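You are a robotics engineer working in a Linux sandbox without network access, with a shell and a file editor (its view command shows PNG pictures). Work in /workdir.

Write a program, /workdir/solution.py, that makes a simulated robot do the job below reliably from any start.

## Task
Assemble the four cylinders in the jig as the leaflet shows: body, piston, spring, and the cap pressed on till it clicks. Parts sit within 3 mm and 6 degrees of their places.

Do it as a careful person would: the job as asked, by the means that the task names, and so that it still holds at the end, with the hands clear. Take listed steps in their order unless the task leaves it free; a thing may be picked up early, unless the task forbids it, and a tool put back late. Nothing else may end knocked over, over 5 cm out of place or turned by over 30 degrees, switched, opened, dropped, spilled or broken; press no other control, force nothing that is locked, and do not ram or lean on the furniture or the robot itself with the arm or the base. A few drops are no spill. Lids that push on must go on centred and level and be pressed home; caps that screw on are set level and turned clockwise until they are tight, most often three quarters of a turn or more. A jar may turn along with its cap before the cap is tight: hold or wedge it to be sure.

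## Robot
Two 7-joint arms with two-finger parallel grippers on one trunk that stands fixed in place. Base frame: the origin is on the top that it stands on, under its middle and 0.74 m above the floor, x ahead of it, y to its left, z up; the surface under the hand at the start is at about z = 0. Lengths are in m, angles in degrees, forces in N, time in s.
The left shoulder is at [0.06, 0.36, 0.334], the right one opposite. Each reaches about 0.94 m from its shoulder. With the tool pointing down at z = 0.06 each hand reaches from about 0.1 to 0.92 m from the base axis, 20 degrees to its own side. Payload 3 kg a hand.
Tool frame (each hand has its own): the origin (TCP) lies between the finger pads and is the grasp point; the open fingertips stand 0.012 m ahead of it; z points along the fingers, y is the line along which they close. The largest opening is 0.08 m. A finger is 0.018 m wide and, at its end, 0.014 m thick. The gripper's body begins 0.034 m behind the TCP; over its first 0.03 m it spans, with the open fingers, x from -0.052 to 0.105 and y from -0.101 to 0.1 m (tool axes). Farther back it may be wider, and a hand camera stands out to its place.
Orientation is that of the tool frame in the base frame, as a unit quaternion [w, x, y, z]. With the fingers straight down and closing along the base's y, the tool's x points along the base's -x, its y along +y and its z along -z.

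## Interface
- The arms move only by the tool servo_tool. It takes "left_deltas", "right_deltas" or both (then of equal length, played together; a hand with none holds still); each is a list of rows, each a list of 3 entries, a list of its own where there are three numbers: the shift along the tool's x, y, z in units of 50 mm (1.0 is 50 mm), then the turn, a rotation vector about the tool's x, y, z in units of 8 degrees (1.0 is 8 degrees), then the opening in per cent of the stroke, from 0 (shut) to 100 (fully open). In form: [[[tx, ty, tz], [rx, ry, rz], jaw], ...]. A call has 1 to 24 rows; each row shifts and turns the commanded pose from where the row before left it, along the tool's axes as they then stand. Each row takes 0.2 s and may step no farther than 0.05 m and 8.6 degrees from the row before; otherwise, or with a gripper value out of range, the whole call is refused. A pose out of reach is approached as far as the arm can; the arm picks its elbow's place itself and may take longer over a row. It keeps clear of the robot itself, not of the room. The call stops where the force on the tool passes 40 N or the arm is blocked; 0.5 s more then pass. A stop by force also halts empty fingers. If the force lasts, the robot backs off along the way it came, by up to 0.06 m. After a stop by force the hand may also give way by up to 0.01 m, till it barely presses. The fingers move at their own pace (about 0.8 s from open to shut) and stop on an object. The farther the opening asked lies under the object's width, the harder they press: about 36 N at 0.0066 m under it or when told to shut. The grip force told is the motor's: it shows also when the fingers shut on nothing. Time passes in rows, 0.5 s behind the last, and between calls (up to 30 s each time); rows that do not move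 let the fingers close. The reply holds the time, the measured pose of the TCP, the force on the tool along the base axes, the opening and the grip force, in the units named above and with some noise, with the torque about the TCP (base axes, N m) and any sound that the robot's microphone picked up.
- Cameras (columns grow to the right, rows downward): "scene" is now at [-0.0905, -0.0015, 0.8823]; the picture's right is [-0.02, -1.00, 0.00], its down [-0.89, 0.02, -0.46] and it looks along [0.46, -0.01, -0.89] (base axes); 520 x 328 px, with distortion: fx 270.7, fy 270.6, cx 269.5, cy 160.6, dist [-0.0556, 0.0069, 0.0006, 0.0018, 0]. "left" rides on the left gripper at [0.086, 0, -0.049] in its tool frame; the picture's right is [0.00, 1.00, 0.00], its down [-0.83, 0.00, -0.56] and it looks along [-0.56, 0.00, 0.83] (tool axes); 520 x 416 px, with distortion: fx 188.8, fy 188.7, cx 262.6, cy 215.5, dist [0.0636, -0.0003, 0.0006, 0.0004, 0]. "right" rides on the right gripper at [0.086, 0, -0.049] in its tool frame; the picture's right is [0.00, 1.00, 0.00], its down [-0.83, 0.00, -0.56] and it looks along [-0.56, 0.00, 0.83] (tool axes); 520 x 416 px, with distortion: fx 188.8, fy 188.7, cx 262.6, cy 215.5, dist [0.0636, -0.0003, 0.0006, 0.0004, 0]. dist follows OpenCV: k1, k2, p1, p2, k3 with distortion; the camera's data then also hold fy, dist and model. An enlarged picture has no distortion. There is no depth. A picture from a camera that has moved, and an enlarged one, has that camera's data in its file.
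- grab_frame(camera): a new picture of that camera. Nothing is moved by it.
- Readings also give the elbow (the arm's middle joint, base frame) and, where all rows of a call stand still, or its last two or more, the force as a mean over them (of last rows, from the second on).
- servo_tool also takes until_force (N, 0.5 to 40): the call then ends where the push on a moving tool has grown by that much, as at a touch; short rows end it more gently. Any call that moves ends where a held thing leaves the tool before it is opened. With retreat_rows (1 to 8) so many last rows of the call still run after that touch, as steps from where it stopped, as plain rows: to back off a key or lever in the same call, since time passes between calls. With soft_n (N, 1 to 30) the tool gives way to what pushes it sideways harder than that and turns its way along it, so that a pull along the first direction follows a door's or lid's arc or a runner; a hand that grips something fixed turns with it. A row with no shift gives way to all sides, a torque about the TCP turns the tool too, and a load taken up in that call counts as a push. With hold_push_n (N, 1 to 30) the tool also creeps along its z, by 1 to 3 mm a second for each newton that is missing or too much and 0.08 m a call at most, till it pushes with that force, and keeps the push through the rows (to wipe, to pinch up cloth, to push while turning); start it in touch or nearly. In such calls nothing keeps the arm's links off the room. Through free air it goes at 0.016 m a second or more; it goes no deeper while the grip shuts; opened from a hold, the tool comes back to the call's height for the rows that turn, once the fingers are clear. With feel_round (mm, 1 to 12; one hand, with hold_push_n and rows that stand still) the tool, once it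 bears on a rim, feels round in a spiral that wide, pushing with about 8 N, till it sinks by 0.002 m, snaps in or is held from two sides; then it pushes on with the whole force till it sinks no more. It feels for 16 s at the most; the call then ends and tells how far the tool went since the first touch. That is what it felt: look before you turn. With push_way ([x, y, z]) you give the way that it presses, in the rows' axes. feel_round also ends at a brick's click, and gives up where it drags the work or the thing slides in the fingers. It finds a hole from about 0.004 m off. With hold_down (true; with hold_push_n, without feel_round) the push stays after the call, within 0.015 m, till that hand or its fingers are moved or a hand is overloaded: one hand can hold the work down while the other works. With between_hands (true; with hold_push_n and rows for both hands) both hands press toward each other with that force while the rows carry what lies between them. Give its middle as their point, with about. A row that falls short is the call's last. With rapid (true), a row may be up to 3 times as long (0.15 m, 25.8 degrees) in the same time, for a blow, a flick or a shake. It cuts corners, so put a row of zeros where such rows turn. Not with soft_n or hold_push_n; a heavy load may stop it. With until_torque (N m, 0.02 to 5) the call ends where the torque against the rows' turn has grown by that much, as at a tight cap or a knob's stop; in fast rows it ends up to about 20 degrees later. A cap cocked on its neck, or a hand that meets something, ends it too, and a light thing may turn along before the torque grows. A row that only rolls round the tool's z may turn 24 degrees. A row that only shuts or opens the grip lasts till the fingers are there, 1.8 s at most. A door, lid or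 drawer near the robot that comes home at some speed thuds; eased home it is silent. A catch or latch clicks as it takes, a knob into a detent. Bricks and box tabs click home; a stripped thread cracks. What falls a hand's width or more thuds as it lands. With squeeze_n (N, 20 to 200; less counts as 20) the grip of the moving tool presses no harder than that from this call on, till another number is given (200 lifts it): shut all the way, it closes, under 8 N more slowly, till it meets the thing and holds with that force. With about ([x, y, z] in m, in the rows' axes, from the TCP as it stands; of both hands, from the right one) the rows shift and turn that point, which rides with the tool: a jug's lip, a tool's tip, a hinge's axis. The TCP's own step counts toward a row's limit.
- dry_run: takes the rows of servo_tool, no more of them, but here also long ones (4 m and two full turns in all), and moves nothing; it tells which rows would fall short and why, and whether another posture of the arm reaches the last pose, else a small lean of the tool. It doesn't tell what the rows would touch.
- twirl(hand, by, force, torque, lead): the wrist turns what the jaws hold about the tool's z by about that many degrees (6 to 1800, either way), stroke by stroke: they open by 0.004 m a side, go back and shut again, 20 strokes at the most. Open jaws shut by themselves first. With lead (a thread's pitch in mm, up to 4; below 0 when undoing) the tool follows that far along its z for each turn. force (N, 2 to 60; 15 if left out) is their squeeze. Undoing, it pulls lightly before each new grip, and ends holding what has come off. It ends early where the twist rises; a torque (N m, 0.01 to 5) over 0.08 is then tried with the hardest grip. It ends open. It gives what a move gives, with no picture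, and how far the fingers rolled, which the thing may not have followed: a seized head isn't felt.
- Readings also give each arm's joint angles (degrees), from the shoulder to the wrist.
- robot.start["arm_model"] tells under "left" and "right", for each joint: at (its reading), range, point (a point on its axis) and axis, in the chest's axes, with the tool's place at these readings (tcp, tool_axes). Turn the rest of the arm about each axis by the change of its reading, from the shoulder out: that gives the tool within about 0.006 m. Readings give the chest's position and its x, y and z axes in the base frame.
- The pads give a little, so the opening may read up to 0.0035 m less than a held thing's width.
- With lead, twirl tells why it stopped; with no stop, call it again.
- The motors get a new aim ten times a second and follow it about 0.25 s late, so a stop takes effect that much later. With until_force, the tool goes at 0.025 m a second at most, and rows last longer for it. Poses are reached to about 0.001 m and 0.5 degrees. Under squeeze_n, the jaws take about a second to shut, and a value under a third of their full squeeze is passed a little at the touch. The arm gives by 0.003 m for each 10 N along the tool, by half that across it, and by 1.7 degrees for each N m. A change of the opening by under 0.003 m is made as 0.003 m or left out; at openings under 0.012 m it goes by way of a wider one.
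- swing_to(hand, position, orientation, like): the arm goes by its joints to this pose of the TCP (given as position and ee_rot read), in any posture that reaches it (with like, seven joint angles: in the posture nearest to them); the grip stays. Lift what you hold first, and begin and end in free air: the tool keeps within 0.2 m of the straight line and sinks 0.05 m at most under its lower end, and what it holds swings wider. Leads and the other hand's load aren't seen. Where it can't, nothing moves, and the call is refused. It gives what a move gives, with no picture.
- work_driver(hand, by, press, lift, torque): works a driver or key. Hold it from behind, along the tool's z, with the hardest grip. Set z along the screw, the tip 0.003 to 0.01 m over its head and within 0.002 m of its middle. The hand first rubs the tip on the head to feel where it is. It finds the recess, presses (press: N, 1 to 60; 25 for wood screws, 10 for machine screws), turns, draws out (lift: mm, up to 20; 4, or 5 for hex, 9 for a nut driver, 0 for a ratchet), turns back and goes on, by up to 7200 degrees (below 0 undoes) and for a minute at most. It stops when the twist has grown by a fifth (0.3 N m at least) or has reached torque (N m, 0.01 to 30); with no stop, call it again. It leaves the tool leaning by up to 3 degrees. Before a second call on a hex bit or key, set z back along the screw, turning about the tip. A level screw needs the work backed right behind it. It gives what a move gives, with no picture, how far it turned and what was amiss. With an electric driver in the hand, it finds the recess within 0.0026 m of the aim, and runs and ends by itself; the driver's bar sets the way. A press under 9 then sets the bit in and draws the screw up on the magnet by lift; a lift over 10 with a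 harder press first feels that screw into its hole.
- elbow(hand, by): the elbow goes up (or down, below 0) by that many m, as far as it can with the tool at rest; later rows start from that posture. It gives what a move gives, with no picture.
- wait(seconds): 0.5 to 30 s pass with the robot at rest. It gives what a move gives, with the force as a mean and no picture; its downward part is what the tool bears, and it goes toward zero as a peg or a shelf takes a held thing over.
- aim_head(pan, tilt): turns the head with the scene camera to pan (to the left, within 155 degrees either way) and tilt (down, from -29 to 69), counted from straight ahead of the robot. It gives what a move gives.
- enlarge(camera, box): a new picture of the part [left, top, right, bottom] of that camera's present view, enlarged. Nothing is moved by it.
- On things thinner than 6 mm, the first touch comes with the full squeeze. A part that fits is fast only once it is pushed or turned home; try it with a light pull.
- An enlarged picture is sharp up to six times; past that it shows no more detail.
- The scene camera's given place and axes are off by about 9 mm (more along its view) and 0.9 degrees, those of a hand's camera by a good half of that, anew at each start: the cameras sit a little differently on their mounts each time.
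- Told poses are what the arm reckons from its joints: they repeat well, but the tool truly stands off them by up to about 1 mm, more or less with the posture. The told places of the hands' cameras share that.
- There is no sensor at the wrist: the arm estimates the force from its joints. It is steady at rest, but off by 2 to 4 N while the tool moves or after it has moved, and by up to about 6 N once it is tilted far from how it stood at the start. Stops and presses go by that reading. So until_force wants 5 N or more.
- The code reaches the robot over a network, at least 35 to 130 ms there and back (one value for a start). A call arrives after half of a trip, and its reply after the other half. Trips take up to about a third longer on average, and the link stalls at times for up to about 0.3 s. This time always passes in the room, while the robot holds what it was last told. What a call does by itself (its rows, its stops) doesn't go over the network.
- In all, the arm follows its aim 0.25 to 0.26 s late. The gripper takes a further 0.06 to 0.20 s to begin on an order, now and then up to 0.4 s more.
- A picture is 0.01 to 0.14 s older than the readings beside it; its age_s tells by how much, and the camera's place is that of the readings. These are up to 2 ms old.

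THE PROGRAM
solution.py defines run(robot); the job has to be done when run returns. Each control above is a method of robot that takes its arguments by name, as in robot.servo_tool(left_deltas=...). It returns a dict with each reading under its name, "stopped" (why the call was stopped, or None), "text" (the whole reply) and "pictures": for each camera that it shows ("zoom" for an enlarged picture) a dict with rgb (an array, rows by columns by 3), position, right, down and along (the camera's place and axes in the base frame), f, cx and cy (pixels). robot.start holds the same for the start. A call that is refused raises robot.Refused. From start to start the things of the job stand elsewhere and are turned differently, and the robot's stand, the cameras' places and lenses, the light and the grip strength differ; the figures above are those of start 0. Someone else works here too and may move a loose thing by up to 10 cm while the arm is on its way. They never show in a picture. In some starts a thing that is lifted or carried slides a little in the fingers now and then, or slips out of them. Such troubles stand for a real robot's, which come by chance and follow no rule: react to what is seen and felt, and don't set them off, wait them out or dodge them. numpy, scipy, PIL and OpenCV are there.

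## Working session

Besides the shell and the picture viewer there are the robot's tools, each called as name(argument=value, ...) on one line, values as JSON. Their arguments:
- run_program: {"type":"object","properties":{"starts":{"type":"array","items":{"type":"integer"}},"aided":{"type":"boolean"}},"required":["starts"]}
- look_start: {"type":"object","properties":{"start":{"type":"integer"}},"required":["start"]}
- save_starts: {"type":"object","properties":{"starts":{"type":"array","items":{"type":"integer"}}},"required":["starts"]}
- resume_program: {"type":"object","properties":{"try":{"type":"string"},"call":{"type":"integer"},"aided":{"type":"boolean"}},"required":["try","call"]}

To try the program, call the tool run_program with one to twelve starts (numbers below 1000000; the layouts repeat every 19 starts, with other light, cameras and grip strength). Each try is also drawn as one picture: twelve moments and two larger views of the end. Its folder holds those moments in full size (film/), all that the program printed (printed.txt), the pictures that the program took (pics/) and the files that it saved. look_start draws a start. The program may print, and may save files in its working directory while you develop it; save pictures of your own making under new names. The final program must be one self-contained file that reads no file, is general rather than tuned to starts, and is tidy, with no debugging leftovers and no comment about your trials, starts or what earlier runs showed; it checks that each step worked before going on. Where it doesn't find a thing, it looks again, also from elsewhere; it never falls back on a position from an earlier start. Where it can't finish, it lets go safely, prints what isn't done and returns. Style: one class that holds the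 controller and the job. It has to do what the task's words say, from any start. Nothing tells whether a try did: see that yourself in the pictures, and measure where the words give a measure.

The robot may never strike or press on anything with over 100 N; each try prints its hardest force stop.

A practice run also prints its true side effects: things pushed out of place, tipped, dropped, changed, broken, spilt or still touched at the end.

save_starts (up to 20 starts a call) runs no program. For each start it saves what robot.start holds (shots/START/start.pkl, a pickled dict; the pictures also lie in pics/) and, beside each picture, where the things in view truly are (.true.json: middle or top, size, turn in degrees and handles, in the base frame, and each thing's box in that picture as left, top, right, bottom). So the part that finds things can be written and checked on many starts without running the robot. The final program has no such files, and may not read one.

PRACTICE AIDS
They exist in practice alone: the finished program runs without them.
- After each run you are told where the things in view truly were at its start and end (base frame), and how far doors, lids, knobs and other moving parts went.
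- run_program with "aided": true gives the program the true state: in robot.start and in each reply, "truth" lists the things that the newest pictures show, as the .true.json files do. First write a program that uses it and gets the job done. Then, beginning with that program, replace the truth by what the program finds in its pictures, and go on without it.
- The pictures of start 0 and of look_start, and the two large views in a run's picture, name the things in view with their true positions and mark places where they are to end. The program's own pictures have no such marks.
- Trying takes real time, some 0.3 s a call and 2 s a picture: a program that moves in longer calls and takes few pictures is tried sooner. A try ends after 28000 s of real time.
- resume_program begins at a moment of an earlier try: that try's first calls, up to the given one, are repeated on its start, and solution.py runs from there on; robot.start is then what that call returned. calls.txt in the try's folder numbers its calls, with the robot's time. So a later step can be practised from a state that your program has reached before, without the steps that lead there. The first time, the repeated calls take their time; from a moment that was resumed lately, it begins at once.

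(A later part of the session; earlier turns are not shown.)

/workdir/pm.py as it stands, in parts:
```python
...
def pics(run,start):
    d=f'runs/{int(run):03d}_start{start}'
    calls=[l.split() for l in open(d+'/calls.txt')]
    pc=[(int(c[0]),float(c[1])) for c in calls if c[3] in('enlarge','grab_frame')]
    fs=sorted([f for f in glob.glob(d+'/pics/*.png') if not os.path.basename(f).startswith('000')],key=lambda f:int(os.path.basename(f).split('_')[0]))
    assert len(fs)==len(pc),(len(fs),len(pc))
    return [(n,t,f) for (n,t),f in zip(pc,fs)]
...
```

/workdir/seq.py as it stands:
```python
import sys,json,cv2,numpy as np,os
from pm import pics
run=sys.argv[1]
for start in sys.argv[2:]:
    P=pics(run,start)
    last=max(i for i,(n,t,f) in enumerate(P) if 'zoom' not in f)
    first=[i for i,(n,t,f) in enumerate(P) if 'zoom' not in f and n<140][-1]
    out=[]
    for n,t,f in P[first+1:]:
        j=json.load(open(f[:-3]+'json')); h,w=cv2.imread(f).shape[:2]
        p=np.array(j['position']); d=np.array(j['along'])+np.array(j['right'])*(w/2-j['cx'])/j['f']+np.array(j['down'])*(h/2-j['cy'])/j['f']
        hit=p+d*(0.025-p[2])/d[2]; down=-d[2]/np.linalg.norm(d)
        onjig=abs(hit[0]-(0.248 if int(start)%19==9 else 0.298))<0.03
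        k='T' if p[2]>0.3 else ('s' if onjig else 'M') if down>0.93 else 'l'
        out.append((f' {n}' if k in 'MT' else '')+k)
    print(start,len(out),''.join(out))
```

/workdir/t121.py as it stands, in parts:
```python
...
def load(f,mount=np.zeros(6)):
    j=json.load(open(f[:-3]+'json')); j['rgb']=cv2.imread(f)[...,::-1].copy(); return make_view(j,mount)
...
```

run_program(starts=[368,369,370,371,372,373,374,379,382,398,401,420], aided=false)

```text
start 368: the program ran to its end; ended at 887 s after 541 calls; force stops 0; side effects: none; picture: runs/062_start368/film.png
truly, at the start (base frame, m): black cylinder body middle [0.368, 0.18, 0.041], turned -90.0 degrees; small silver piston middle [0.33, -0.215, 0.024], turned -84.0 degrees; red cylinder body middle [0.458, 0.327, 0.017], turned -90.0 degrees; large black piston middle [0.211, -0.227, 0.024], turned -84.0 degrees; return spring middle [0.536, 0.281, 0.007], turned -65.0 degrees; silver cylinder body middle [0.314, 0.327, 0.017], turned -90.0 degrees; large black piston middle [0.39, -0.21, 0.024], turned -84.0 degrees; black cylinder body middle [0.386, 0.327, 0.017], turned -90.0 degrees; small silver piston middle [0.271, -0.221, 0.024], turned -84.0 degrees; blue end cap middle [0.288, -0.359, 0.01], turned -91.0 degrees; blue end cap middle [0.356, -0.36, 0.01], turned -91.0 degrees; blue end cap middle [0.424, -0.362, 0.01], turned -91.0 degrees; blue end cap middle [0.492, -0.363, 0.01], turned -91.0 degrees; leaflet middle [0.634, -0.082, 0.133], turned -89.0 degrees; pressure gauge middle [0.473, 0.437, 0.027], turned -90.0 degrees; long grey tray middle [0.386, 0.327, 0.005], turned -90.0 degrees
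truly, at the end (base frame, m): black cylinder body middle [0.298, 0.082, 0.027], turned -90.0 degrees; small silver piston middle [0.298, 0.082, 0.037], turned -54.0 degrees; return spring middle [0.297, 0.013, 0.029], turned -173.0 degrees; red cylinder body middle [0.298, 0.014, 0.027], turned -120.0 degrees; return spring middle [0.298, -0.122, 0.029], turned -109.0 degrees; silver cylinder body middle [0.298, -0.054, 0.027], turned 92.0 degrees; large black piston middle [0.297, 0.014, 0.037], turned -55.0 degrees; return spring middle [0.298, 0.082, 0.029], turned -64.0 degrees; black cylinder body middle [0.297, -0.122, 0.027], turned 134.0 degrees; small silver piston middle [0.297, -0.122, 0.037], turned -86.0 degrees; blue end cap middle [0.298, 0.082, 0.043], turned -121.0 degrees; blue end cap middle [0.298, 0.014, 0.043], turned -165.0 degrees; blue end cap middle [0.298, -0.054, 0.042], turned -77.0 degrees; blue end cap middle [0.297, -0.122, 0.043], turned -77.0 degrees

start 369: the program ran to its end; ended at 836 s after 523 calls; force stops 0; side effects: none; picture: runs/062_start369/film.png
truly, at the start (base frame, m): black cylinder body middle [0.368, 0.23, 0.041], turned -90.0 degrees; small silver piston middle [0.426, -0.205, 0.024], turned -94.0 degrees; red cylinder body middle [0.431, 0.362, 0.017], turned -95.0 degrees; large black piston middle [0.307, -0.196, 0.024], turned -94.0 degrees; return spring middle [0.486, 0.268, 0.011], turned 65.0 degrees; silver cylinder body middle [0.287, 0.375, 0.017], turned -95.0 degrees; large black piston middle [0.486, -0.21, 0.024], turned -94.0 degrees; return spring middle [0.418, 0.146, 0.007], turned -122.0 degrees; black cylinder body middle [0.359, 0.369, 0.017], turned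 -95.0 degrees; small silver piston middle [0.367, -0.201, 0.024], turned -94.0 degrees; return spring middle [0.37, -0.061, 0.007], turned -100.0 degrees; blue end cap middle [0.271, -0.335, 0.01], turned -101.0 degrees; blue end cap middle [0.338, -0.348, 0.01], turned -101.0 degrees; blue end cap middle [0.405, -0.361, 0.01], turned -101.0 degrees; blue end cap middle [0.471, -0.374, 0.01], turned -101.0 degrees; leaflet middle [0.642, -0.03, 0.133], turned -90.0 degrees
truly, at the end (base frame, m): black cylinder body middle [0.298, 0.132, 0.027], turned -90.0 degrees; small silver piston middle [0.298, -0.072, 0.037], turned -95.0 degrees; return spring middle [0.298, 0.064, 0.029], turned -22.0 degrees; red cylinder body middle [0.299, 0.064, 0.027], turned -110.0 degrees; silver cylinder body middle [0.298, -0.004, 0.027], turned -65.0 degrees; return spring middle [0.298, 0.131, 0.029], turned -151.0 degrees; black cylinder body middle [0.298, -0.072, 0.027], turned 146.0 degrees; return spring middle [0.298, -0.072, 0.029], turned -101.0 degrees; blue end cap middle [0.298, 0.132, 0.043], turned -42.0 degrees; blue end cap middle [0.299, 0.064, 0.043], turned -86.0 degrees; blue end cap middle [0.298, -0.005, 0.043], turned -145.0 degrees; blue end cap middle [0.298, -0.072, 0.043], turned -86.0 degrees

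start 370: the program ran to its end; ended at 854 s after 534 calls; force stops 0; side effects: none; picture: runs/062_start370/film.png
truly, at the start (base frame, m): black cylinder body middle [0.318, 0.28, 0.041], turned -90.0 degrees; small silver piston middle [0.31, -0.155, 0.024], turned -90.0 degrees; red cylinder body middle [0.456, 0.389, 0.017], turned -91.0 degrees; large black piston middle [0.19, -0.155, 0.024], turned -90.0 degrees; return spring middle [0.301, 0.112, 0.007], turned -167.0 degrees; silver cylinder body middle [0.312, 0.391, 0.017], turned -91.0 degrees; large black piston middle [0.37, -0.154, 0.024], turned -90.0 degrees; return spring middle [0.446, 0.102, 0.007], turned 20.0 degrees; black cylinder body middle [0.384, 0.39, 0.017], turned -91.0 degrees; small silver piston middle [0.25, -0.155, 0.024], turned -90.0 degrees; blue end cap middle [0.212, -0.305, 0.01], turned -81.0 degrees; blue end cap middle [0.279, -0.294, 0.01], turned -81.0 degrees; blue end cap middle [0.347, -0.284, 0.01], turned -81.0 degrees; blue end cap middle [0.414, -0.274, 0.01], turned -81.0 degrees; leaflet middle [0.592, 0.02, 0.133], turned -90.0 degrees; pressure gauge middle [0.423, 0.537, 0.027], turned -90.0 degrees
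truly, at the end (base frame, m): black cylinder body middle [0.248, 0.182, 0.027], turned -105.0 degrees; small silver piston middle [0.248, -0.022, 0.037], turned -45.0 degrees; return spring middle [0.249, 0.045, 0.029], turned 157.0 degrees; red cylinder body middle [0.247, 0.114, 0.027], turned -170.0 degrees; return spring middle [0.249, 0.182, 0.029], turned -167.0 degrees; silver cylinder body middle [0.248, 0.046, 0.027], turned 10.0 degrees; large black piston middle [0.249, 0.046, 0.037], turned -60.0 degrees; return spring middle [0.247, -0.022, 0.029], turned 45.0 degrees; black cylinder body middle [0.248, -0.022, 0.027], turned 75.0 degrees; return spring middle [0.246, 0.114, 0.029], turned -110.0 degrees; blue end cap middle [0.248, 0.046, 0.042], turned -126.0 degrees; blue end cap middle [0.247, 0.114, 0.043], turned -66.0 degrees; blue end cap middle [0.249, 0.183, 0.043], turned -81.0 degrees; blue end cap middle [0.248, -0.023, 0.043], turned -51.0 degrees

start 371: the program ran to its end; ended at 968 s after 567 calls; force stops 0; side effects: none; picture: runs/062_start371/film.png
truly, at the start (base frame, m): black cylinder body middle [0.368, 0.28, 0.041], turned -90.0 degrees; small silver piston middle [0.402, -0.134, 0.024], turned -85.0 degrees; red cylinder body middle [0.404, 0.429, 0.017], turned -84.0 degrees; large black piston middle [0.283, -0.145, 0.024], turned -85.0 degrees; return spring middle [0.417, -0.073, 0.007], turned 0.0 degrees; silver cylinder body middle [0.261, 0.414, 0.017], turned -84.0 degrees; large black piston middle [0.462, -0.129, 0.024], turned -85.0 degrees; return spring middle [0.485, -0.067, 0.007], turned -156.0 degrees; black cylinder body middle [0.332, 0.421, 0.017], turned -84.0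 degrees; small silver piston middle [0.343, -0.139, 0.024], turned -85.0 degrees; blue end cap middle [0.22, -0.279, 0.01], turned -110.0 degrees; blue end cap middle [0.284, -0.302, 0.01], turned -110.0 degrees; blue end cap middle [0.348, -0.326, 0.01], turned -110.0 degrees; blue end cap middle [0.412, -0.349, 0.01], turned -110.0 degrees; leaflet middle [0.642, 0.02, 0.133], turned -90.0 degrees; pressure gauge middle [0.473, 0.537, 0.027], turned -90.0 degrees
truly, at the end (base frame, m): black cylinder body middle [0.298, 0.182, 0.027], turned -90.0 degrees; small silver piston middle [0.298, -0.022, 0.037], turned -55.0 degrees; return spring middle [0.297, 0.183, 0.029], turned -117.0 degrees; red cylinder body middle [0.297, 0.115, 0.027], turned -145.0 degrees; return spring middle [0.298, 0.045, 0.029], turned 31.0 degrees; silver cylinder body middle [0.297, 0.046, 0.027], turned -38.0 degrees; large black piston middle [0.298, 0.045, 0.037], turned -55.0 degrees; return spring middle [0.298, -0.023, 0.029], turned 41.0 degrees; black cylinder body middle [0.298, -0.022, 0.027], turned -24.0 degrees; blue end cap middle [0.298, 0.182, 0.043], turned -141.0 degrees; blue end cap middle [0.297, 0.115, 0.042], turned 84.0 degrees; blue end cap middle [0.297, 0.045, 0.043], turned -170.0 degrees; blue end cap middle [0.298, -0.022, 0.043], turned 160.0 degrees

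start 372: the program ran to its end; ended at 870 s after 525 calls; force stops 0; side effects: none; picture: runs/062_start372/film.png
truly, at the start (base frame, m): black cylinder body middle [0.375, 0.276, 0.041], turned -89.0 degrees; small silver piston middle [0.335, -0.144, 0.024], turned -90.0 degrees; red cylinder body middle [0.499, 0.418, 0.017], turned -81.0 degrees; large black piston middle [0.215, -0.143, 0.024], turned -90.0 degrees; silver cylinder body middle [0.357, 0.396, 0.017], turned -81.0 degrees; large black piston middle [0.395, -0.144, 0.024], turned -90.0 degrees; return spring middle [0.458, -0.134, 0.007], turned -73.0 degrees; black cylinder body middle [0.428, 0.407, 0.017], turned -81.0 degrees; small silver piston middle [0.275, -0.143, 0.024], turned -90.0 degrees; blue end cap middle [0.202, -0.276, 0.01], turned -110.0 degrees; blue end cap middle [0.266, -0.3, 0.01], turned -110.0 degrees; blue end cap middle [0.33, -0.323, 0.01], turned -110.0 degrees; blue end cap middle [0.394, -0.346, 0.01], turned -110.0 degrees; leaflet middle [0.639, 0.032, 0.133], turned -89.0 degrees; pressure gauge middle [0.473, 0.537, 0.027], turned -90.0 degrees; long grey tray middle [0.428, 0.407, 0.005], turned -81.0 degrees
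truly, at the end (base frame, m): black cylinder body middle [0.298, 0.182, 0.027], turned -104.0 degrees; small silver piston middle [0.299, -0.022, 0.037], turned -61.0 degrees; return spring middle [0.298, 0.113, 0.029], turned -123.0 degrees; red cylinder body middle [0.297, 0.114, 0.027], turned -157.0 degrees; silver cylinder body middle [0.297, 0.046, 0.027], turned -141.0 degrees; return spring middle [0.297, -0.022, 0.029], turned -44.0 degrees; black cylinder body middle [0.298, -0.022, 0.027], turned -171.0 degrees; return spring middle [0.298, 0.181, 0.029], turned 56.0 degrees; blue end cap middle [0.298, 0.182, 0.043], turned -96.0 degrees; blue end cap middle [0.297, 0.115, 0.043], turned 131.0 degrees; blue end cap middle [0.298, 0.045, 0.043], turned -140.0 degrees; blue end cap middle [0.298, -0.023, 0.043], turned -20.0 degrees

start 373: the program ran to its end; ended at 797 s after 492 calls; force stops 0; side effects: none; picture: runs/062_start373/film.png
truly, at the start (base frame, m): black cylinder body middle [0.368, 0.08, 0.041], turned -90.0 degrees; small silver piston middle [0.396, -0.308, 0.024], turned -83.0 degrees; return spring middle [0.488, -0.178, 0.007], turned -169.0 degrees; red cylinder body middle [0.387, 0.221, 0.017], turned -73.0 degrees; large black piston middle [0.277, -0.322, 0.024], turned -83.0 degrees; silver cylinder body middle [0.249, 0.179, 0.017], turned -73.0 degrees; large black piston middle [0.456, -0.3, 0.024], turned -83.0 degrees; black cylinder body middle [0.318, 0.2, 0.017], turned -73.0 degrees; small silver piston middle [0.337, -0.315, 0.024], turned -83.0 degrees; return spring middle [0.479, -0.103, 0.007], turned -103.0 degrees; blue end cap middle [0.279, -0.528, 0.01], turned -68.0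 degrees; blue end cap middle [0.342, -0.502, 0.01], turned -68.0 degrees; blue end cap middle [0.405, -0.476, 0.01], turned -68.0 degrees; leaflet middle [0.642, -0.18, 0.133], turned -90.0 degrees; long green tray middle [0.366, -0.311, 0.005], turned -83.0 degrees; spring holder middle [0.413, -0.12, 0.009], turned -90.0 degrees
truly, at the end (base frame, m): black cylinder body middle [0.298, -0.018, 0.027], turned -104.0 degrees; small silver piston middle [0.298, -0.223, 0.037], turned -64.0 degrees; return spring middle [0.296, -0.153, 0.029], turned -155.0 degrees; red cylinder body middle [0.298, -0.086, 0.027], turned 133.0 degrees; return spring middle [0.297, -0.018, 0.029], turned 156.0 degrees; silver cylinder body middle [0.297, -0.154, 0.027], turned -101.0 degrees; large black piston middle [0.297, -0.154, 0.037], turned -146.0 degrees; return spring middle [0.297, -0.223, 0.029], turned 88.0 degrees; black cylinder body middle [0.298, -0.222, 0.027], turned 78.0 degrees; small silver piston middle [0.298, -0.018, 0.037], turned -64.0 degrees; return spring middle [0.298, -0.086, 0.029], turned -105.0 degrees; blue end cap middle [0.298, -0.222, 0.042], turned 16.0 degrees; blue end cap middle [0.297, -0.154, 0.042], turned -2.0 degrees; blue end cap middle [0.298, -0.086, 0.043], turned 7.0 degrees; blue end cap middle [0.298, -0.018, 0.043], turned 3.0 degrees

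start 374: the program ran to its end; ended at 841 s after 528 calls; force stops 0; side effects: none; picture: runs/062_start374/film.png
truly, at the start (base frame, m): black cylinder body middle [0.368, 0.28, 0.041], turned -90.0 degrees; small silver piston middle [0.406, -0.13, 0.024], turned -95.0 degrees; red cylinder body middle [0.377, 0.43, 0.017], turned -93.0 degrees; large black piston middle [0.286, -0.12, 0.024], turned -95.0 degrees; large black piston middle [0.466, -0.134, 0.024], turned -95.0 degrees; return spring middle [0.49, 0.112, 0.007], turned 164.0 degrees; black cylinder body middle [0.305, 0.434, 0.017], turned -93.0 degrees; small silver piston middle [0.346, -0.125, 0.024], turned -95.0 degrees; blue end cap middle [0.227, -0.285, 0.01], turned -84.0 degrees; blue end cap middle [0.295, -0.278, 0.01], turned -84.0 degrees; blue end cap middle [0.363, -0.271, 0.01], turned -84.0 degrees; blue end cap middle [0.43, -0.263, 0.01], turned -84.0 degrees; leaflet middle [0.64, 0.029, 0.133], turned -89.0 degrees; pressure gauge middle [0.473, 0.537, 0.027], turned -90.0 degrees; green air coupling middle [0.473, 0.593, 0.027], turned -90.0 degrees; fittings holder middle [0.473, 0.585, 0.009], turned -90.0 degrees
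truly, at the end (base frame, m): black cylinder body middle [0.297, 0.182, 0.027], turned -59.0 degrees; small silver piston middle [0.299, -0.023, 0.037], turned -110.0 degrees; return spring middle [0.296, 0.183, 0.029], turned -146.0 degrees; red cylinder body middle [0.297, 0.114, 0.027], turned -78.0 degrees; return spring middle [0.298, -0.022, 0.029], turned 38.0 degrees; silver cylinder body middle [0.298, 0.047, 0.027], turned -168.0 degrees; return spring middle [0.298, 0.115, 0.029], turned -170.0 degrees; black cylinder body middle [0.298, -0.023, 0.027], turned -152.0 degrees; blue end cap middle [0.298, -0.023, 0.043], turned -113.0 degrees; blue end cap middle [0.298, 0.115, 0.043], turned -100.0 degrees; blue end cap middle [0.297, 0.183, 0.043], turned 6.0 degrees; blue end cap middle [0.298, 0.047, 0.043], turned -40.0 degrees

start 379: the program ran to its end; ended at 864 s after 518 calls; force stops 0; side effects: none; picture: runs/062_start379/film.png
truly, at the start (base frame, m): black cylinder body middle [0.368, 0.18, 0.041], turned -90.0 degrees; small silver piston middle [0.352, -0.233, 0.024], turned -99.0 degrees; return spring middle [0.502, 0.07, 0.007], turned -101.0 degrees; red cylinder body middle [0.433, 0.293, 0.017], turned -85.0 degrees; large black piston middle [0.233, -0.215, 0.024], turned -99.0 degrees; return spring middle [0.373, 0.257, 0.01], turned -168.0 degrees; silver cylinder body middle [0.29, 0.282, 0.017], turned -85.0 degrees; large black piston middle [0.411, -0.242, 0.024], turned -99.0 degrees; black cylinder body middle [0.362, 0.287, 0.017], turned -85.0 degrees; small silver piston middle [0.292, -0.224, 0.024], turned -99.0 degrees; blue end cap middle [0.334, -0.387, 0.01], turned -83.0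 degrees; blue end cap middle [0.401, -0.379, 0.01], turned -83.0 degrees; blue end cap middle [0.469, -0.371, 0.01], turned -83.0 degrees; blue end cap middle [0.537, -0.363, 0.01], turned -83.0 degrees; leaflet middle [0.642, -0.08, 0.133], turned -90.0 degrees; long white tray middle [0.435, -0.375, 0.005], turned -83.0 degrees
truly, at the end (base frame, m): black cylinder body middle [0.298, 0.082, 0.027], turned -121.0 degrees; small silver piston middle [0.298, -0.123, 0.037], turned -71.0 degrees; return spring middle [0.299, -0.056, 0.029], turned -86.0 degrees; red cylinder body middle [0.298, 0.013, 0.027], turned -27.0 degrees; return spring middle [0.298, -0.123, 0.029], turned -99.0 degrees; silver cylinder body middle [0.298, -0.055, 0.027], turned -115.0 degrees; large black piston middle [0.298, -0.055, 0.037], turned -85.0 degrees; return spring middle [0.3, 0.081, 0.029], turned 86.0 degrees; black cylinder body middle [0.298, -0.123, 0.027], turned -117.0 degrees; return spring middle [0.299, 0.013, 0.029], turned -117.0 degrees; blue end cap middle [0.298, 0.082, 0.043], turned 172.0 degrees; blue end cap middle [0.298, 0.013, 0.043], turned 172.0 degrees; blue end cap middle [0.298, -0.054, 0.043], turned -84.0 degrees; blue end cap middle [0.298, -0.123, 0.043], turned 52.0 degrees

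start 382: the program ran to its end; ended at 944 s after 554 calls; force stops 0; side effects: none; picture: runs/062_start382/film.png
truly, at the start (base frame, m): black cylinder body middle [0.368, -0.02, 0.041], turned -90.0 degrees; small silver piston middle [0.428, -0.44, 0.024], turned -89.0 degrees; red cylinder body middle [0.405, 0.117, 0.017], turned -91.0 degrees; large black piston middle [0.308, -0.442, 0.024], turned -89.0 degrees; silver cylinder body middle [0.261, 0.119, 0.017], turned -91.0 degrees; large black piston middle [0.488, -0.44, 0.024], turned -89.0 degrees; return spring middle [0.483, -0.168, 0.007], turned 33.0 degrees; black cylinder body middle [0.333, 0.118, 0.017], turned -91.0 degrees; small silver piston middle [0.368, -0.441, 0.024], turned -89.0 degrees; return spring middle [0.507, -0.661, 0.007], turned 70.0 degrees; blue end cap middle [0.232, -0.559, 0.01], turned -98.0 degrees; blue end cap middle [0.299, -0.568, 0.01], turned -98.0 degrees; blue end cap middle [0.367, -0.577, 0.01], turned -98.0 degrees; blue end cap middle [0.434, -0.586, 0.01], turned -98.0 degrees; leaflet middle [0.648, -0.296, 0.133], turned -91.0 degrees; long green tray middle [0.398, -0.441, 0.005], turned -89.0 degrees
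truly, at the end (base frame, m): black cylinder body middle [0.299, -0.118, 0.027], turned -108.0 degrees; small silver piston middle [0.297, -0.322, 0.037], turned -60.0 degrees; return spring middle [0.297, -0.322, 0.029], turned -98.0 degrees; red cylinder body middle [0.298, -0.186, 0.027], turned -75.0 degrees; return spring middle [0.3, -0.119, 0.029], turned -148.0 degrees; silver cylinder body middle [0.298, -0.254, 0.027], turned -104.0 degrees; return spring middle [0.3, -0.186, 0.029], turned 17.0 degrees; black cylinder body middle [0.297, -0.322, 0.027], turned -65.0 degrees; blue end cap middle [0.299, -0.118, 0.043], turned -6.0 degrees; blue end cap middle [0.298, -0.186, 0.043], turned -37.0 degrees; blue end cap middle [0.298, -0.255, 0.043], turned -37.0 degrees; blue end cap middle [0.297, -0.322, 0.043], turned -67.0 degrees

start 398: the program ran to its end; ended at 951 s after 560 calls; force stops 0; side effects: none; picture: runs/062_start398/film.png
truly, at the start (base frame, m): black cylinder body middle [0.368, 0.18, 0.041], turned -90.0 degrees; small silver piston middle [0.352, -0.233, 0.024], turned -99.0 degrees; return spring middle [0.502, 0.07, 0.007], turned -101.0 degrees; red cylinder body middle [0.433, 0.293, 0.017], turned -85.0 degrees; large black piston middle [0.233, -0.215, 0.024], turned -99.0 degrees; return spring middle [0.373, 0.257, 0.01], turned -168.0 degrees; silver cylinder body middle [0.29, 0.282, 0.017], turned -85.0 degrees; large black piston middle [0.411, -0.242, 0.024], turned -99.0 degrees; black cylinder body middle [0.362, 0.287, 0.017], turned -85.0 degrees; small silver piston middle [0.292, -0.224, 0.024], turned -99.0 degrees; blue end cap middle [0.334, -0.387, 0.01], turned -83.0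 degrees; blue end cap middle [0.401, -0.379, 0.01], turned -83.0 degrees; blue end cap middle [0.469, -0.371, 0.01], turned -83.0 degrees; blue end cap middle [0.537, -0.363, 0.01], turned -83.0 degrees; leaflet middle [0.642, -0.08, 0.133], turned -90.0 degrees; pressure gauge middle [0.473, 0.437, 0.027], turned -90.0 degrees
truly, at the end (base frame, m): black cylinder body middle [0.298, 0.081, 0.027], turned -91.0 degrees; return spring middle [0.297, -0.054, 0.029], turned -112.0 degrees; red cylinder body middle [0.298, 0.014, 0.027], turned -56.0 degrees; return spring middle [0.298, -0.123, 0.029], turned 97.0 degrees; silver cylinder body middle [0.298, -0.054, 0.027], turned -101.0 degrees; large black piston middle [0.298, -0.054, 0.037], turned -130.0 degrees; return spring middle [0.298, 0.081, 0.029], turned 80.0 degrees; black cylinder body middle [0.298, -0.123, 0.027], turned 109.0 degrees; small silver piston middle [0.298, -0.123, 0.037], turned -82.0 degrees; return spring middle [0.298, 0.015, 0.029], turned -176.0 degrees; blue end cap middle [0.298, 0.081, 0.043], turned -159.0 degrees; blue end cap middle [0.299, 0.014, 0.043], turned 172.0 degrees; blue end cap middle [0.298, -0.054, 0.043], turned -84.0 degrees; blue end cap middle [0.298, -0.122, 0.043], turned -23.0 degrees

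start 401: the program ran to its end; ended at 916 s after 555 calls; force stops 0; side effects: none; picture: runs/062_start401/film.png
truly, at the start (base frame, m): black cylinder body middle [0.368, -0.02, 0.041], turned -90.0 degrees; small silver piston middle [0.428, -0.44, 0.024], turned -89.0 degrees; red cylinder body middle [0.405, 0.117, 0.017], turned -91.0 degrees; large black piston middle [0.308, -0.442, 0.024], turned -89.0 degrees; silver cylinder body middle [0.261, 0.119, 0.017], turned -91.0 degrees; large black piston middle [0.488, -0.44, 0.024], turned -89.0 degrees; return spring middle [0.483, -0.168, 0.007], turned 33.0 degrees; black cylinder body middle [0.333, 0.118, 0.017], turned -91.0 degrees; small silver piston middle [0.368, -0.441, 0.024], turned -89.0 degrees; return spring middle [0.507, -0.661, 0.007], turned 70.0 degrees; blue end cap middle [0.299, -0.568, 0.01], turned -98.0 degrees; blue end cap middle [0.367, -0.577, 0.01], turned -98.0 degrees; blue end cap middle [0.434, -0.586, 0.01], turned -98.0 degrees; leaflet middle [0.648, -0.296, 0.133], turned -91.0 degrees; long green tray middle [0.398, -0.441, 0.005], turned -89.0 degrees; spring holder middle [0.413, -0.22, 0.009], turned -90.0 degrees
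truly, at the end (base frame, m): black cylinder body middle [0.298, -0.118, 0.027], turned -105.0 degrees; small silver piston middle [0.297, -0.321, 0.037], turned -60.0 degrees; return spring middle [0.298, -0.321, 0.029], turned -53.0 degrees; red cylinder body middle [0.298, -0.186, 0.027], turned -75.0 degrees; return spring middle [0.297, -0.119, 0.029], turned -148.0 degrees; silver cylinder body middle [0.298, -0.254, 0.027], turned -106.0 degrees; black cylinder body middle [0.298, -0.322, 0.027], turned 104.0 degrees; blue end cap middle [0.298, -0.118, 0.042], turned -8.0 degrees; blue end cap middle [0.298, -0.186, 0.042], turned -42.0 degrees; blue end cap middle [0.298, -0.254, 0.042], turned -38.0 degrees; blue end cap middle [0.298, -0.321, 0.043], turned -68.0 degrees

start 420: the program ran to its end; ended at 916 s after 574 calls; force stops 0; side effects: none; picture: runs/062_start420/film.png
truly, at the start (base frame, m): black cylinder body middle [0.368, -0.02, 0.041], turned -90.0 degrees; small silver piston middle [0.428, -0.44, 0.024], turned -89.0 degrees; red cylinder body middle [0.405, 0.117, 0.017], turned -91.0 degrees; large black piston middle [0.308, -0.442, 0.024], turned -89.0 degrees; silver cylinder body middle [0.261, 0.119, 0.017], turned -91.0 degrees; large black piston middle [0.488, -0.44, 0.024], turned -89.0 degrees; return spring middle [0.483, -0.168, 0.007], turned 33.0 degrees; black cylinder body middle [0.333, 0.118, 0.017], turned -91.0 degrees; small silver piston middle [0.368, -0.441, 0.024], turned -89.0 degrees; return spring middle [0.507, -0.661, 0.007], turned 70.0 degrees; blue end cap middle [0.232, -0.559, 0.01], turned -98.0 degrees; blue end cap middle [0.299, -0.568, 0.01], turned -98.0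 degrees; blue end cap middle [0.367, -0.577, 0.01], turned -98.0 degrees; blue end cap middle [0.434, -0.586, 0.01], turned -98.0 degrees; long green tray middle [0.398, -0.441, 0.005], turned -89.0 degrees; long white tray middle [0.333, -0.573, 0.005], turned -98.0 degrees
truly, at the end (base frame, m): black cylinder body middle [0.298, -0.118, 0.027], turned -103.0 degrees; small silver piston middle [0.298, -0.322, 0.037], turned -63.0 degrees; return spring middle [0.296, -0.321, 0.029], turned -83.0 degrees; red cylinder body middle [0.298, -0.186, 0.027], turned -137.0 degrees; return spring middle [0.297, -0.119, 0.029], turned -161.0 degrees; silver cylinder body middle [0.298, -0.254, 0.027], turned -105.0 degrees; black cylinder body middle [0.298, -0.322, 0.027], turned -61.0 degrees; blue end cap middle [0.298, -0.118, 0.042], turned 2.0 degrees; blue end cap middle [0.298, -0.186, 0.042], turned -25.0 degrees; blue end cap middle [0.298, -0.254, 0.043], turned -38.0 degrees; blue end cap middle [0.298, -0.322, 0.043], turned -52.0 degrees
```

```bash
cd /workdir && cmp solution.py final_062.py && wc -c runs/062_*/printed.txt | tail -1; S="368 369 370 371 372 373 374 379 382 398 401 420"; python3 seq.py 62 $S; python3 chk.py 62 $S && cp o.png o2.png
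```

```text
0 total
368 71  117Msll 137Msllssll 178Msllssll 217Msll 240Msll 258Msll 278Msll 301M 317T 321M 328Msll 350Msll 372Msllsslls 436Mslls 469Mslls 504Mslls
369 71  118Msll 139Msllssll 182Msll 203Msllssll 244Msll 262Msll 284Msll 302Msll 322Ms 334Ms 344M 362T 364M 366Msllsssss 419Mslls 457Mslls 490Mslls
370 76  126Msll 148M 158T 160Mlll 169Msll 195Msll 215Msllssll 255Msss 273Msll 295Msllll 326Msll 344Msls 362Msll 380Msll 398Mslls 429Mssss 465Mssss 503Mslls
371 78  128Msll 150Msll 172Msll 190Msllssllssll 244Msll 262Msll 280Msll 298Msll 316Msll 334M 351T 354M 356M 367T 369M 371Ms 392T 394M 399Msll 417Ms 427Msssslls 500Mslls 535Mslls
372 74  126Msll 147Msll 166Msll 184Msllssll 223Msll 241M 255T 257Mlll 265Msll 283Msll 301Msll 319Msllssll 358Msll 380Mslss 420Mslls 462Mslls 494Mslls
373 68  115Msll 133Msll 154Msllssll 202Msllssll 242Msll 260Msllssll 298Msll 316Msll 334Msls 356Mslls 386Msllssslls 454Mslls
374 71  128Msll 146Msll 167Msssssls 203Msllssll 239Msll 257Msllssll 300Msll 323Msll 345M 365T 367M 369Msll 388Msllssslls 463Mslls 498Mssss
379 71  113Msll 131Msllssll 169Msllssll 213Msll 233Msll 251Msll 273Msls 291Msll 311Msls 331M 348T 350M 352Msll 374Mslls 413Mslls 445Mslls 479Mslls
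382 74  119Msll 141Msll 159Msll 178Msll 198Mslsssss 243Msll 261Msss 281Msls 302Msll 322Msls 340M 360T 362M 364M 379T 381M 383Msll 407Msllssslls 482Mslls 517Mssss
398 79  115Msll 135Msllssll 175Mslls 213Tslll 223Msllll 257Msll 275Msll 295Msll 315Msll 333Msll 351Msss 369M 389T 391M 393Msll 415Mslls 454Mslls 484Mslls 521Mslls
401 74  120Msll 142Msll 161Msll 179Msll 199Mslsssll 241Ms 251Ms 259Ms 269Ms 279Msll 300Msll 321Msll 339M 357T 359M 361M 376T 378M 380Msll 405Msllssslls 480Mslls 518Ms 528Mss
420 74  122Msll 144Msll 162Msll 180Msll 200Mslsssss 244Msls 262Msss 281Msll 302Msll 322Msll 340M 362T 364Ms 389T 391M 393Msll 418Msllssslls 498Mslls 536Mslss
```

View /workdir/o2.png

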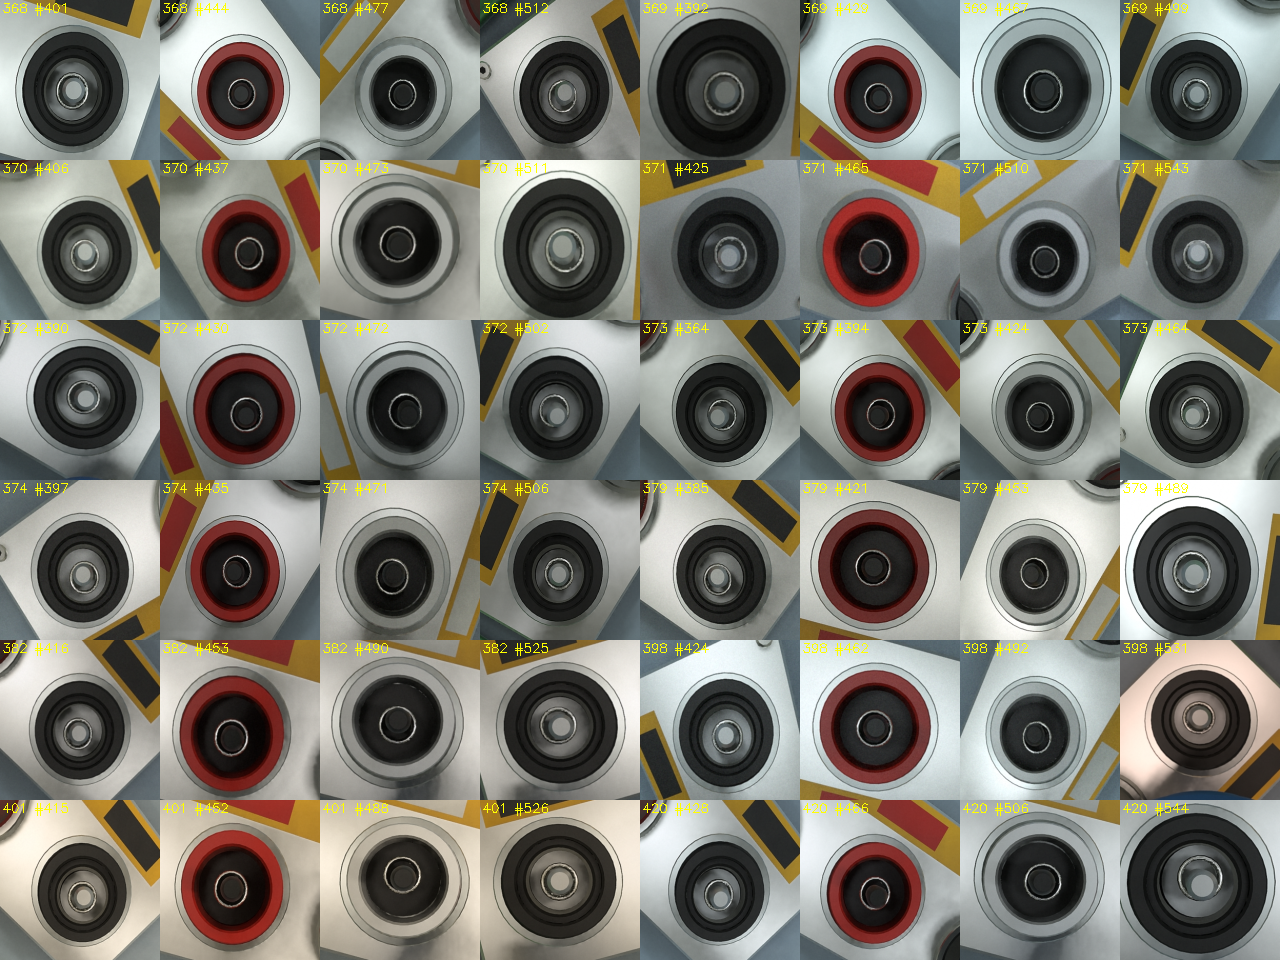

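```bash
cd /workdir && i=0; for a in "382 340 383" "401 339 380" "420 340 393" "379 331 352" "398 175 245" "370 148 169" "372 241 265" "371 334 399" "368 301 328"; do i=$((i+1)); python3 pm.py 62 $a 10 && cp o.png b$i.png; done; python3 -c "
import cv2,numpy as np
cv2.imwrite('o1.png',np.vstack([cv2.imread(f'b{i}.png') for i in range(1,10)])); print(cv2.imread('o1.png').shape)"; rm b?.png
python3 - <<'E'
import json,cv2,numpy as np
from pm import pics
for s,a,b in [(398,175,245),(370,148,169),(372,241,265),(371,334,399),(368,301,328)]:
    out=[]
    for n,t,f in pics(62,s):
        if a<=n<=b:
            j=json.load(open(f[:-3]+'json')); h,w=cv2.imread(f).shape[:2]
            p=np.array(j['position']); d=np.array(j['along'])+np.array(j['right'])*(w/2-j['cx'])/j['f']+np.array(j['down'])*(h/2-j['cy'])/j['f']
            hit=p+d*(0.012-p[2])/d[2]; out.append(f"#{n}:{np.round(hit[:2]*1e3).astype(int).tolist()}")
    print(s,*out)
E
```

```text
(1408, 1280, 3)
398 #175:[365, 299] #185:[295, -126] #187:[315, -93] #193:[304, -108] #199:[291, -211] #213:[319, -207] #215:[309, -242] #217:[308, -234] #219:[309, -245] #221:[312, -249] #223:[338, -234] #231:[297, 78] #235:[312, 130] #240:[308, 120] #245:[309, 122]
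370 #148:[451, 387] #158:[425, 404] #160:[457, 400] #162:[456, 394] #164:[448, 386] #167:[457, 382] #169:[466, 397]
372 #241:[406, -143] #255:[321, -110] #257:[366, -157] #259:[360, -163] #261:[358, -154] #263:[362, -168] #265:[357, -158]
371 #334:[494, -71] #351:[464, 17] #354:[496, -27] #356:[475, -18] #367:[464, 18] #369:[477, -72] #371:[464, -74] #383:[304, -32] #392:[465, 17] #394:[479, -26] #399:[471, -18]
368 #301:[193, 204] #317:[178, 176] #321:[167, 142] #328:[151, 143]
```

View /workdir/o1.png

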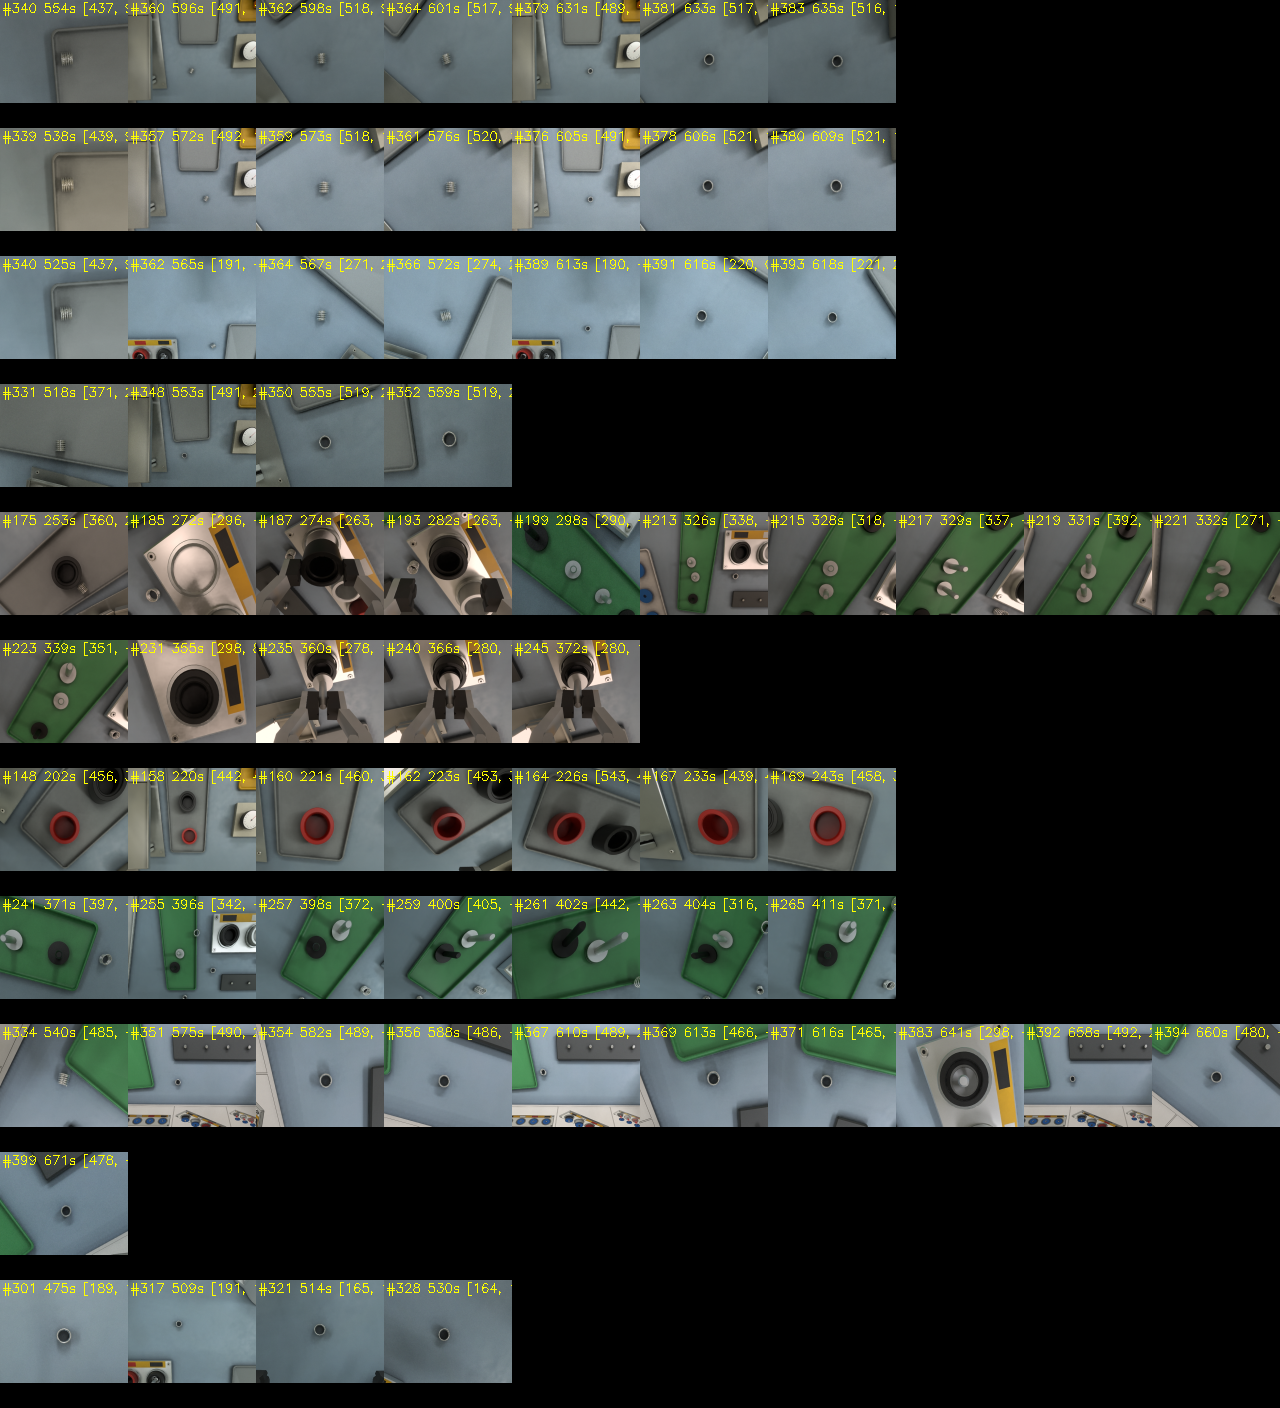

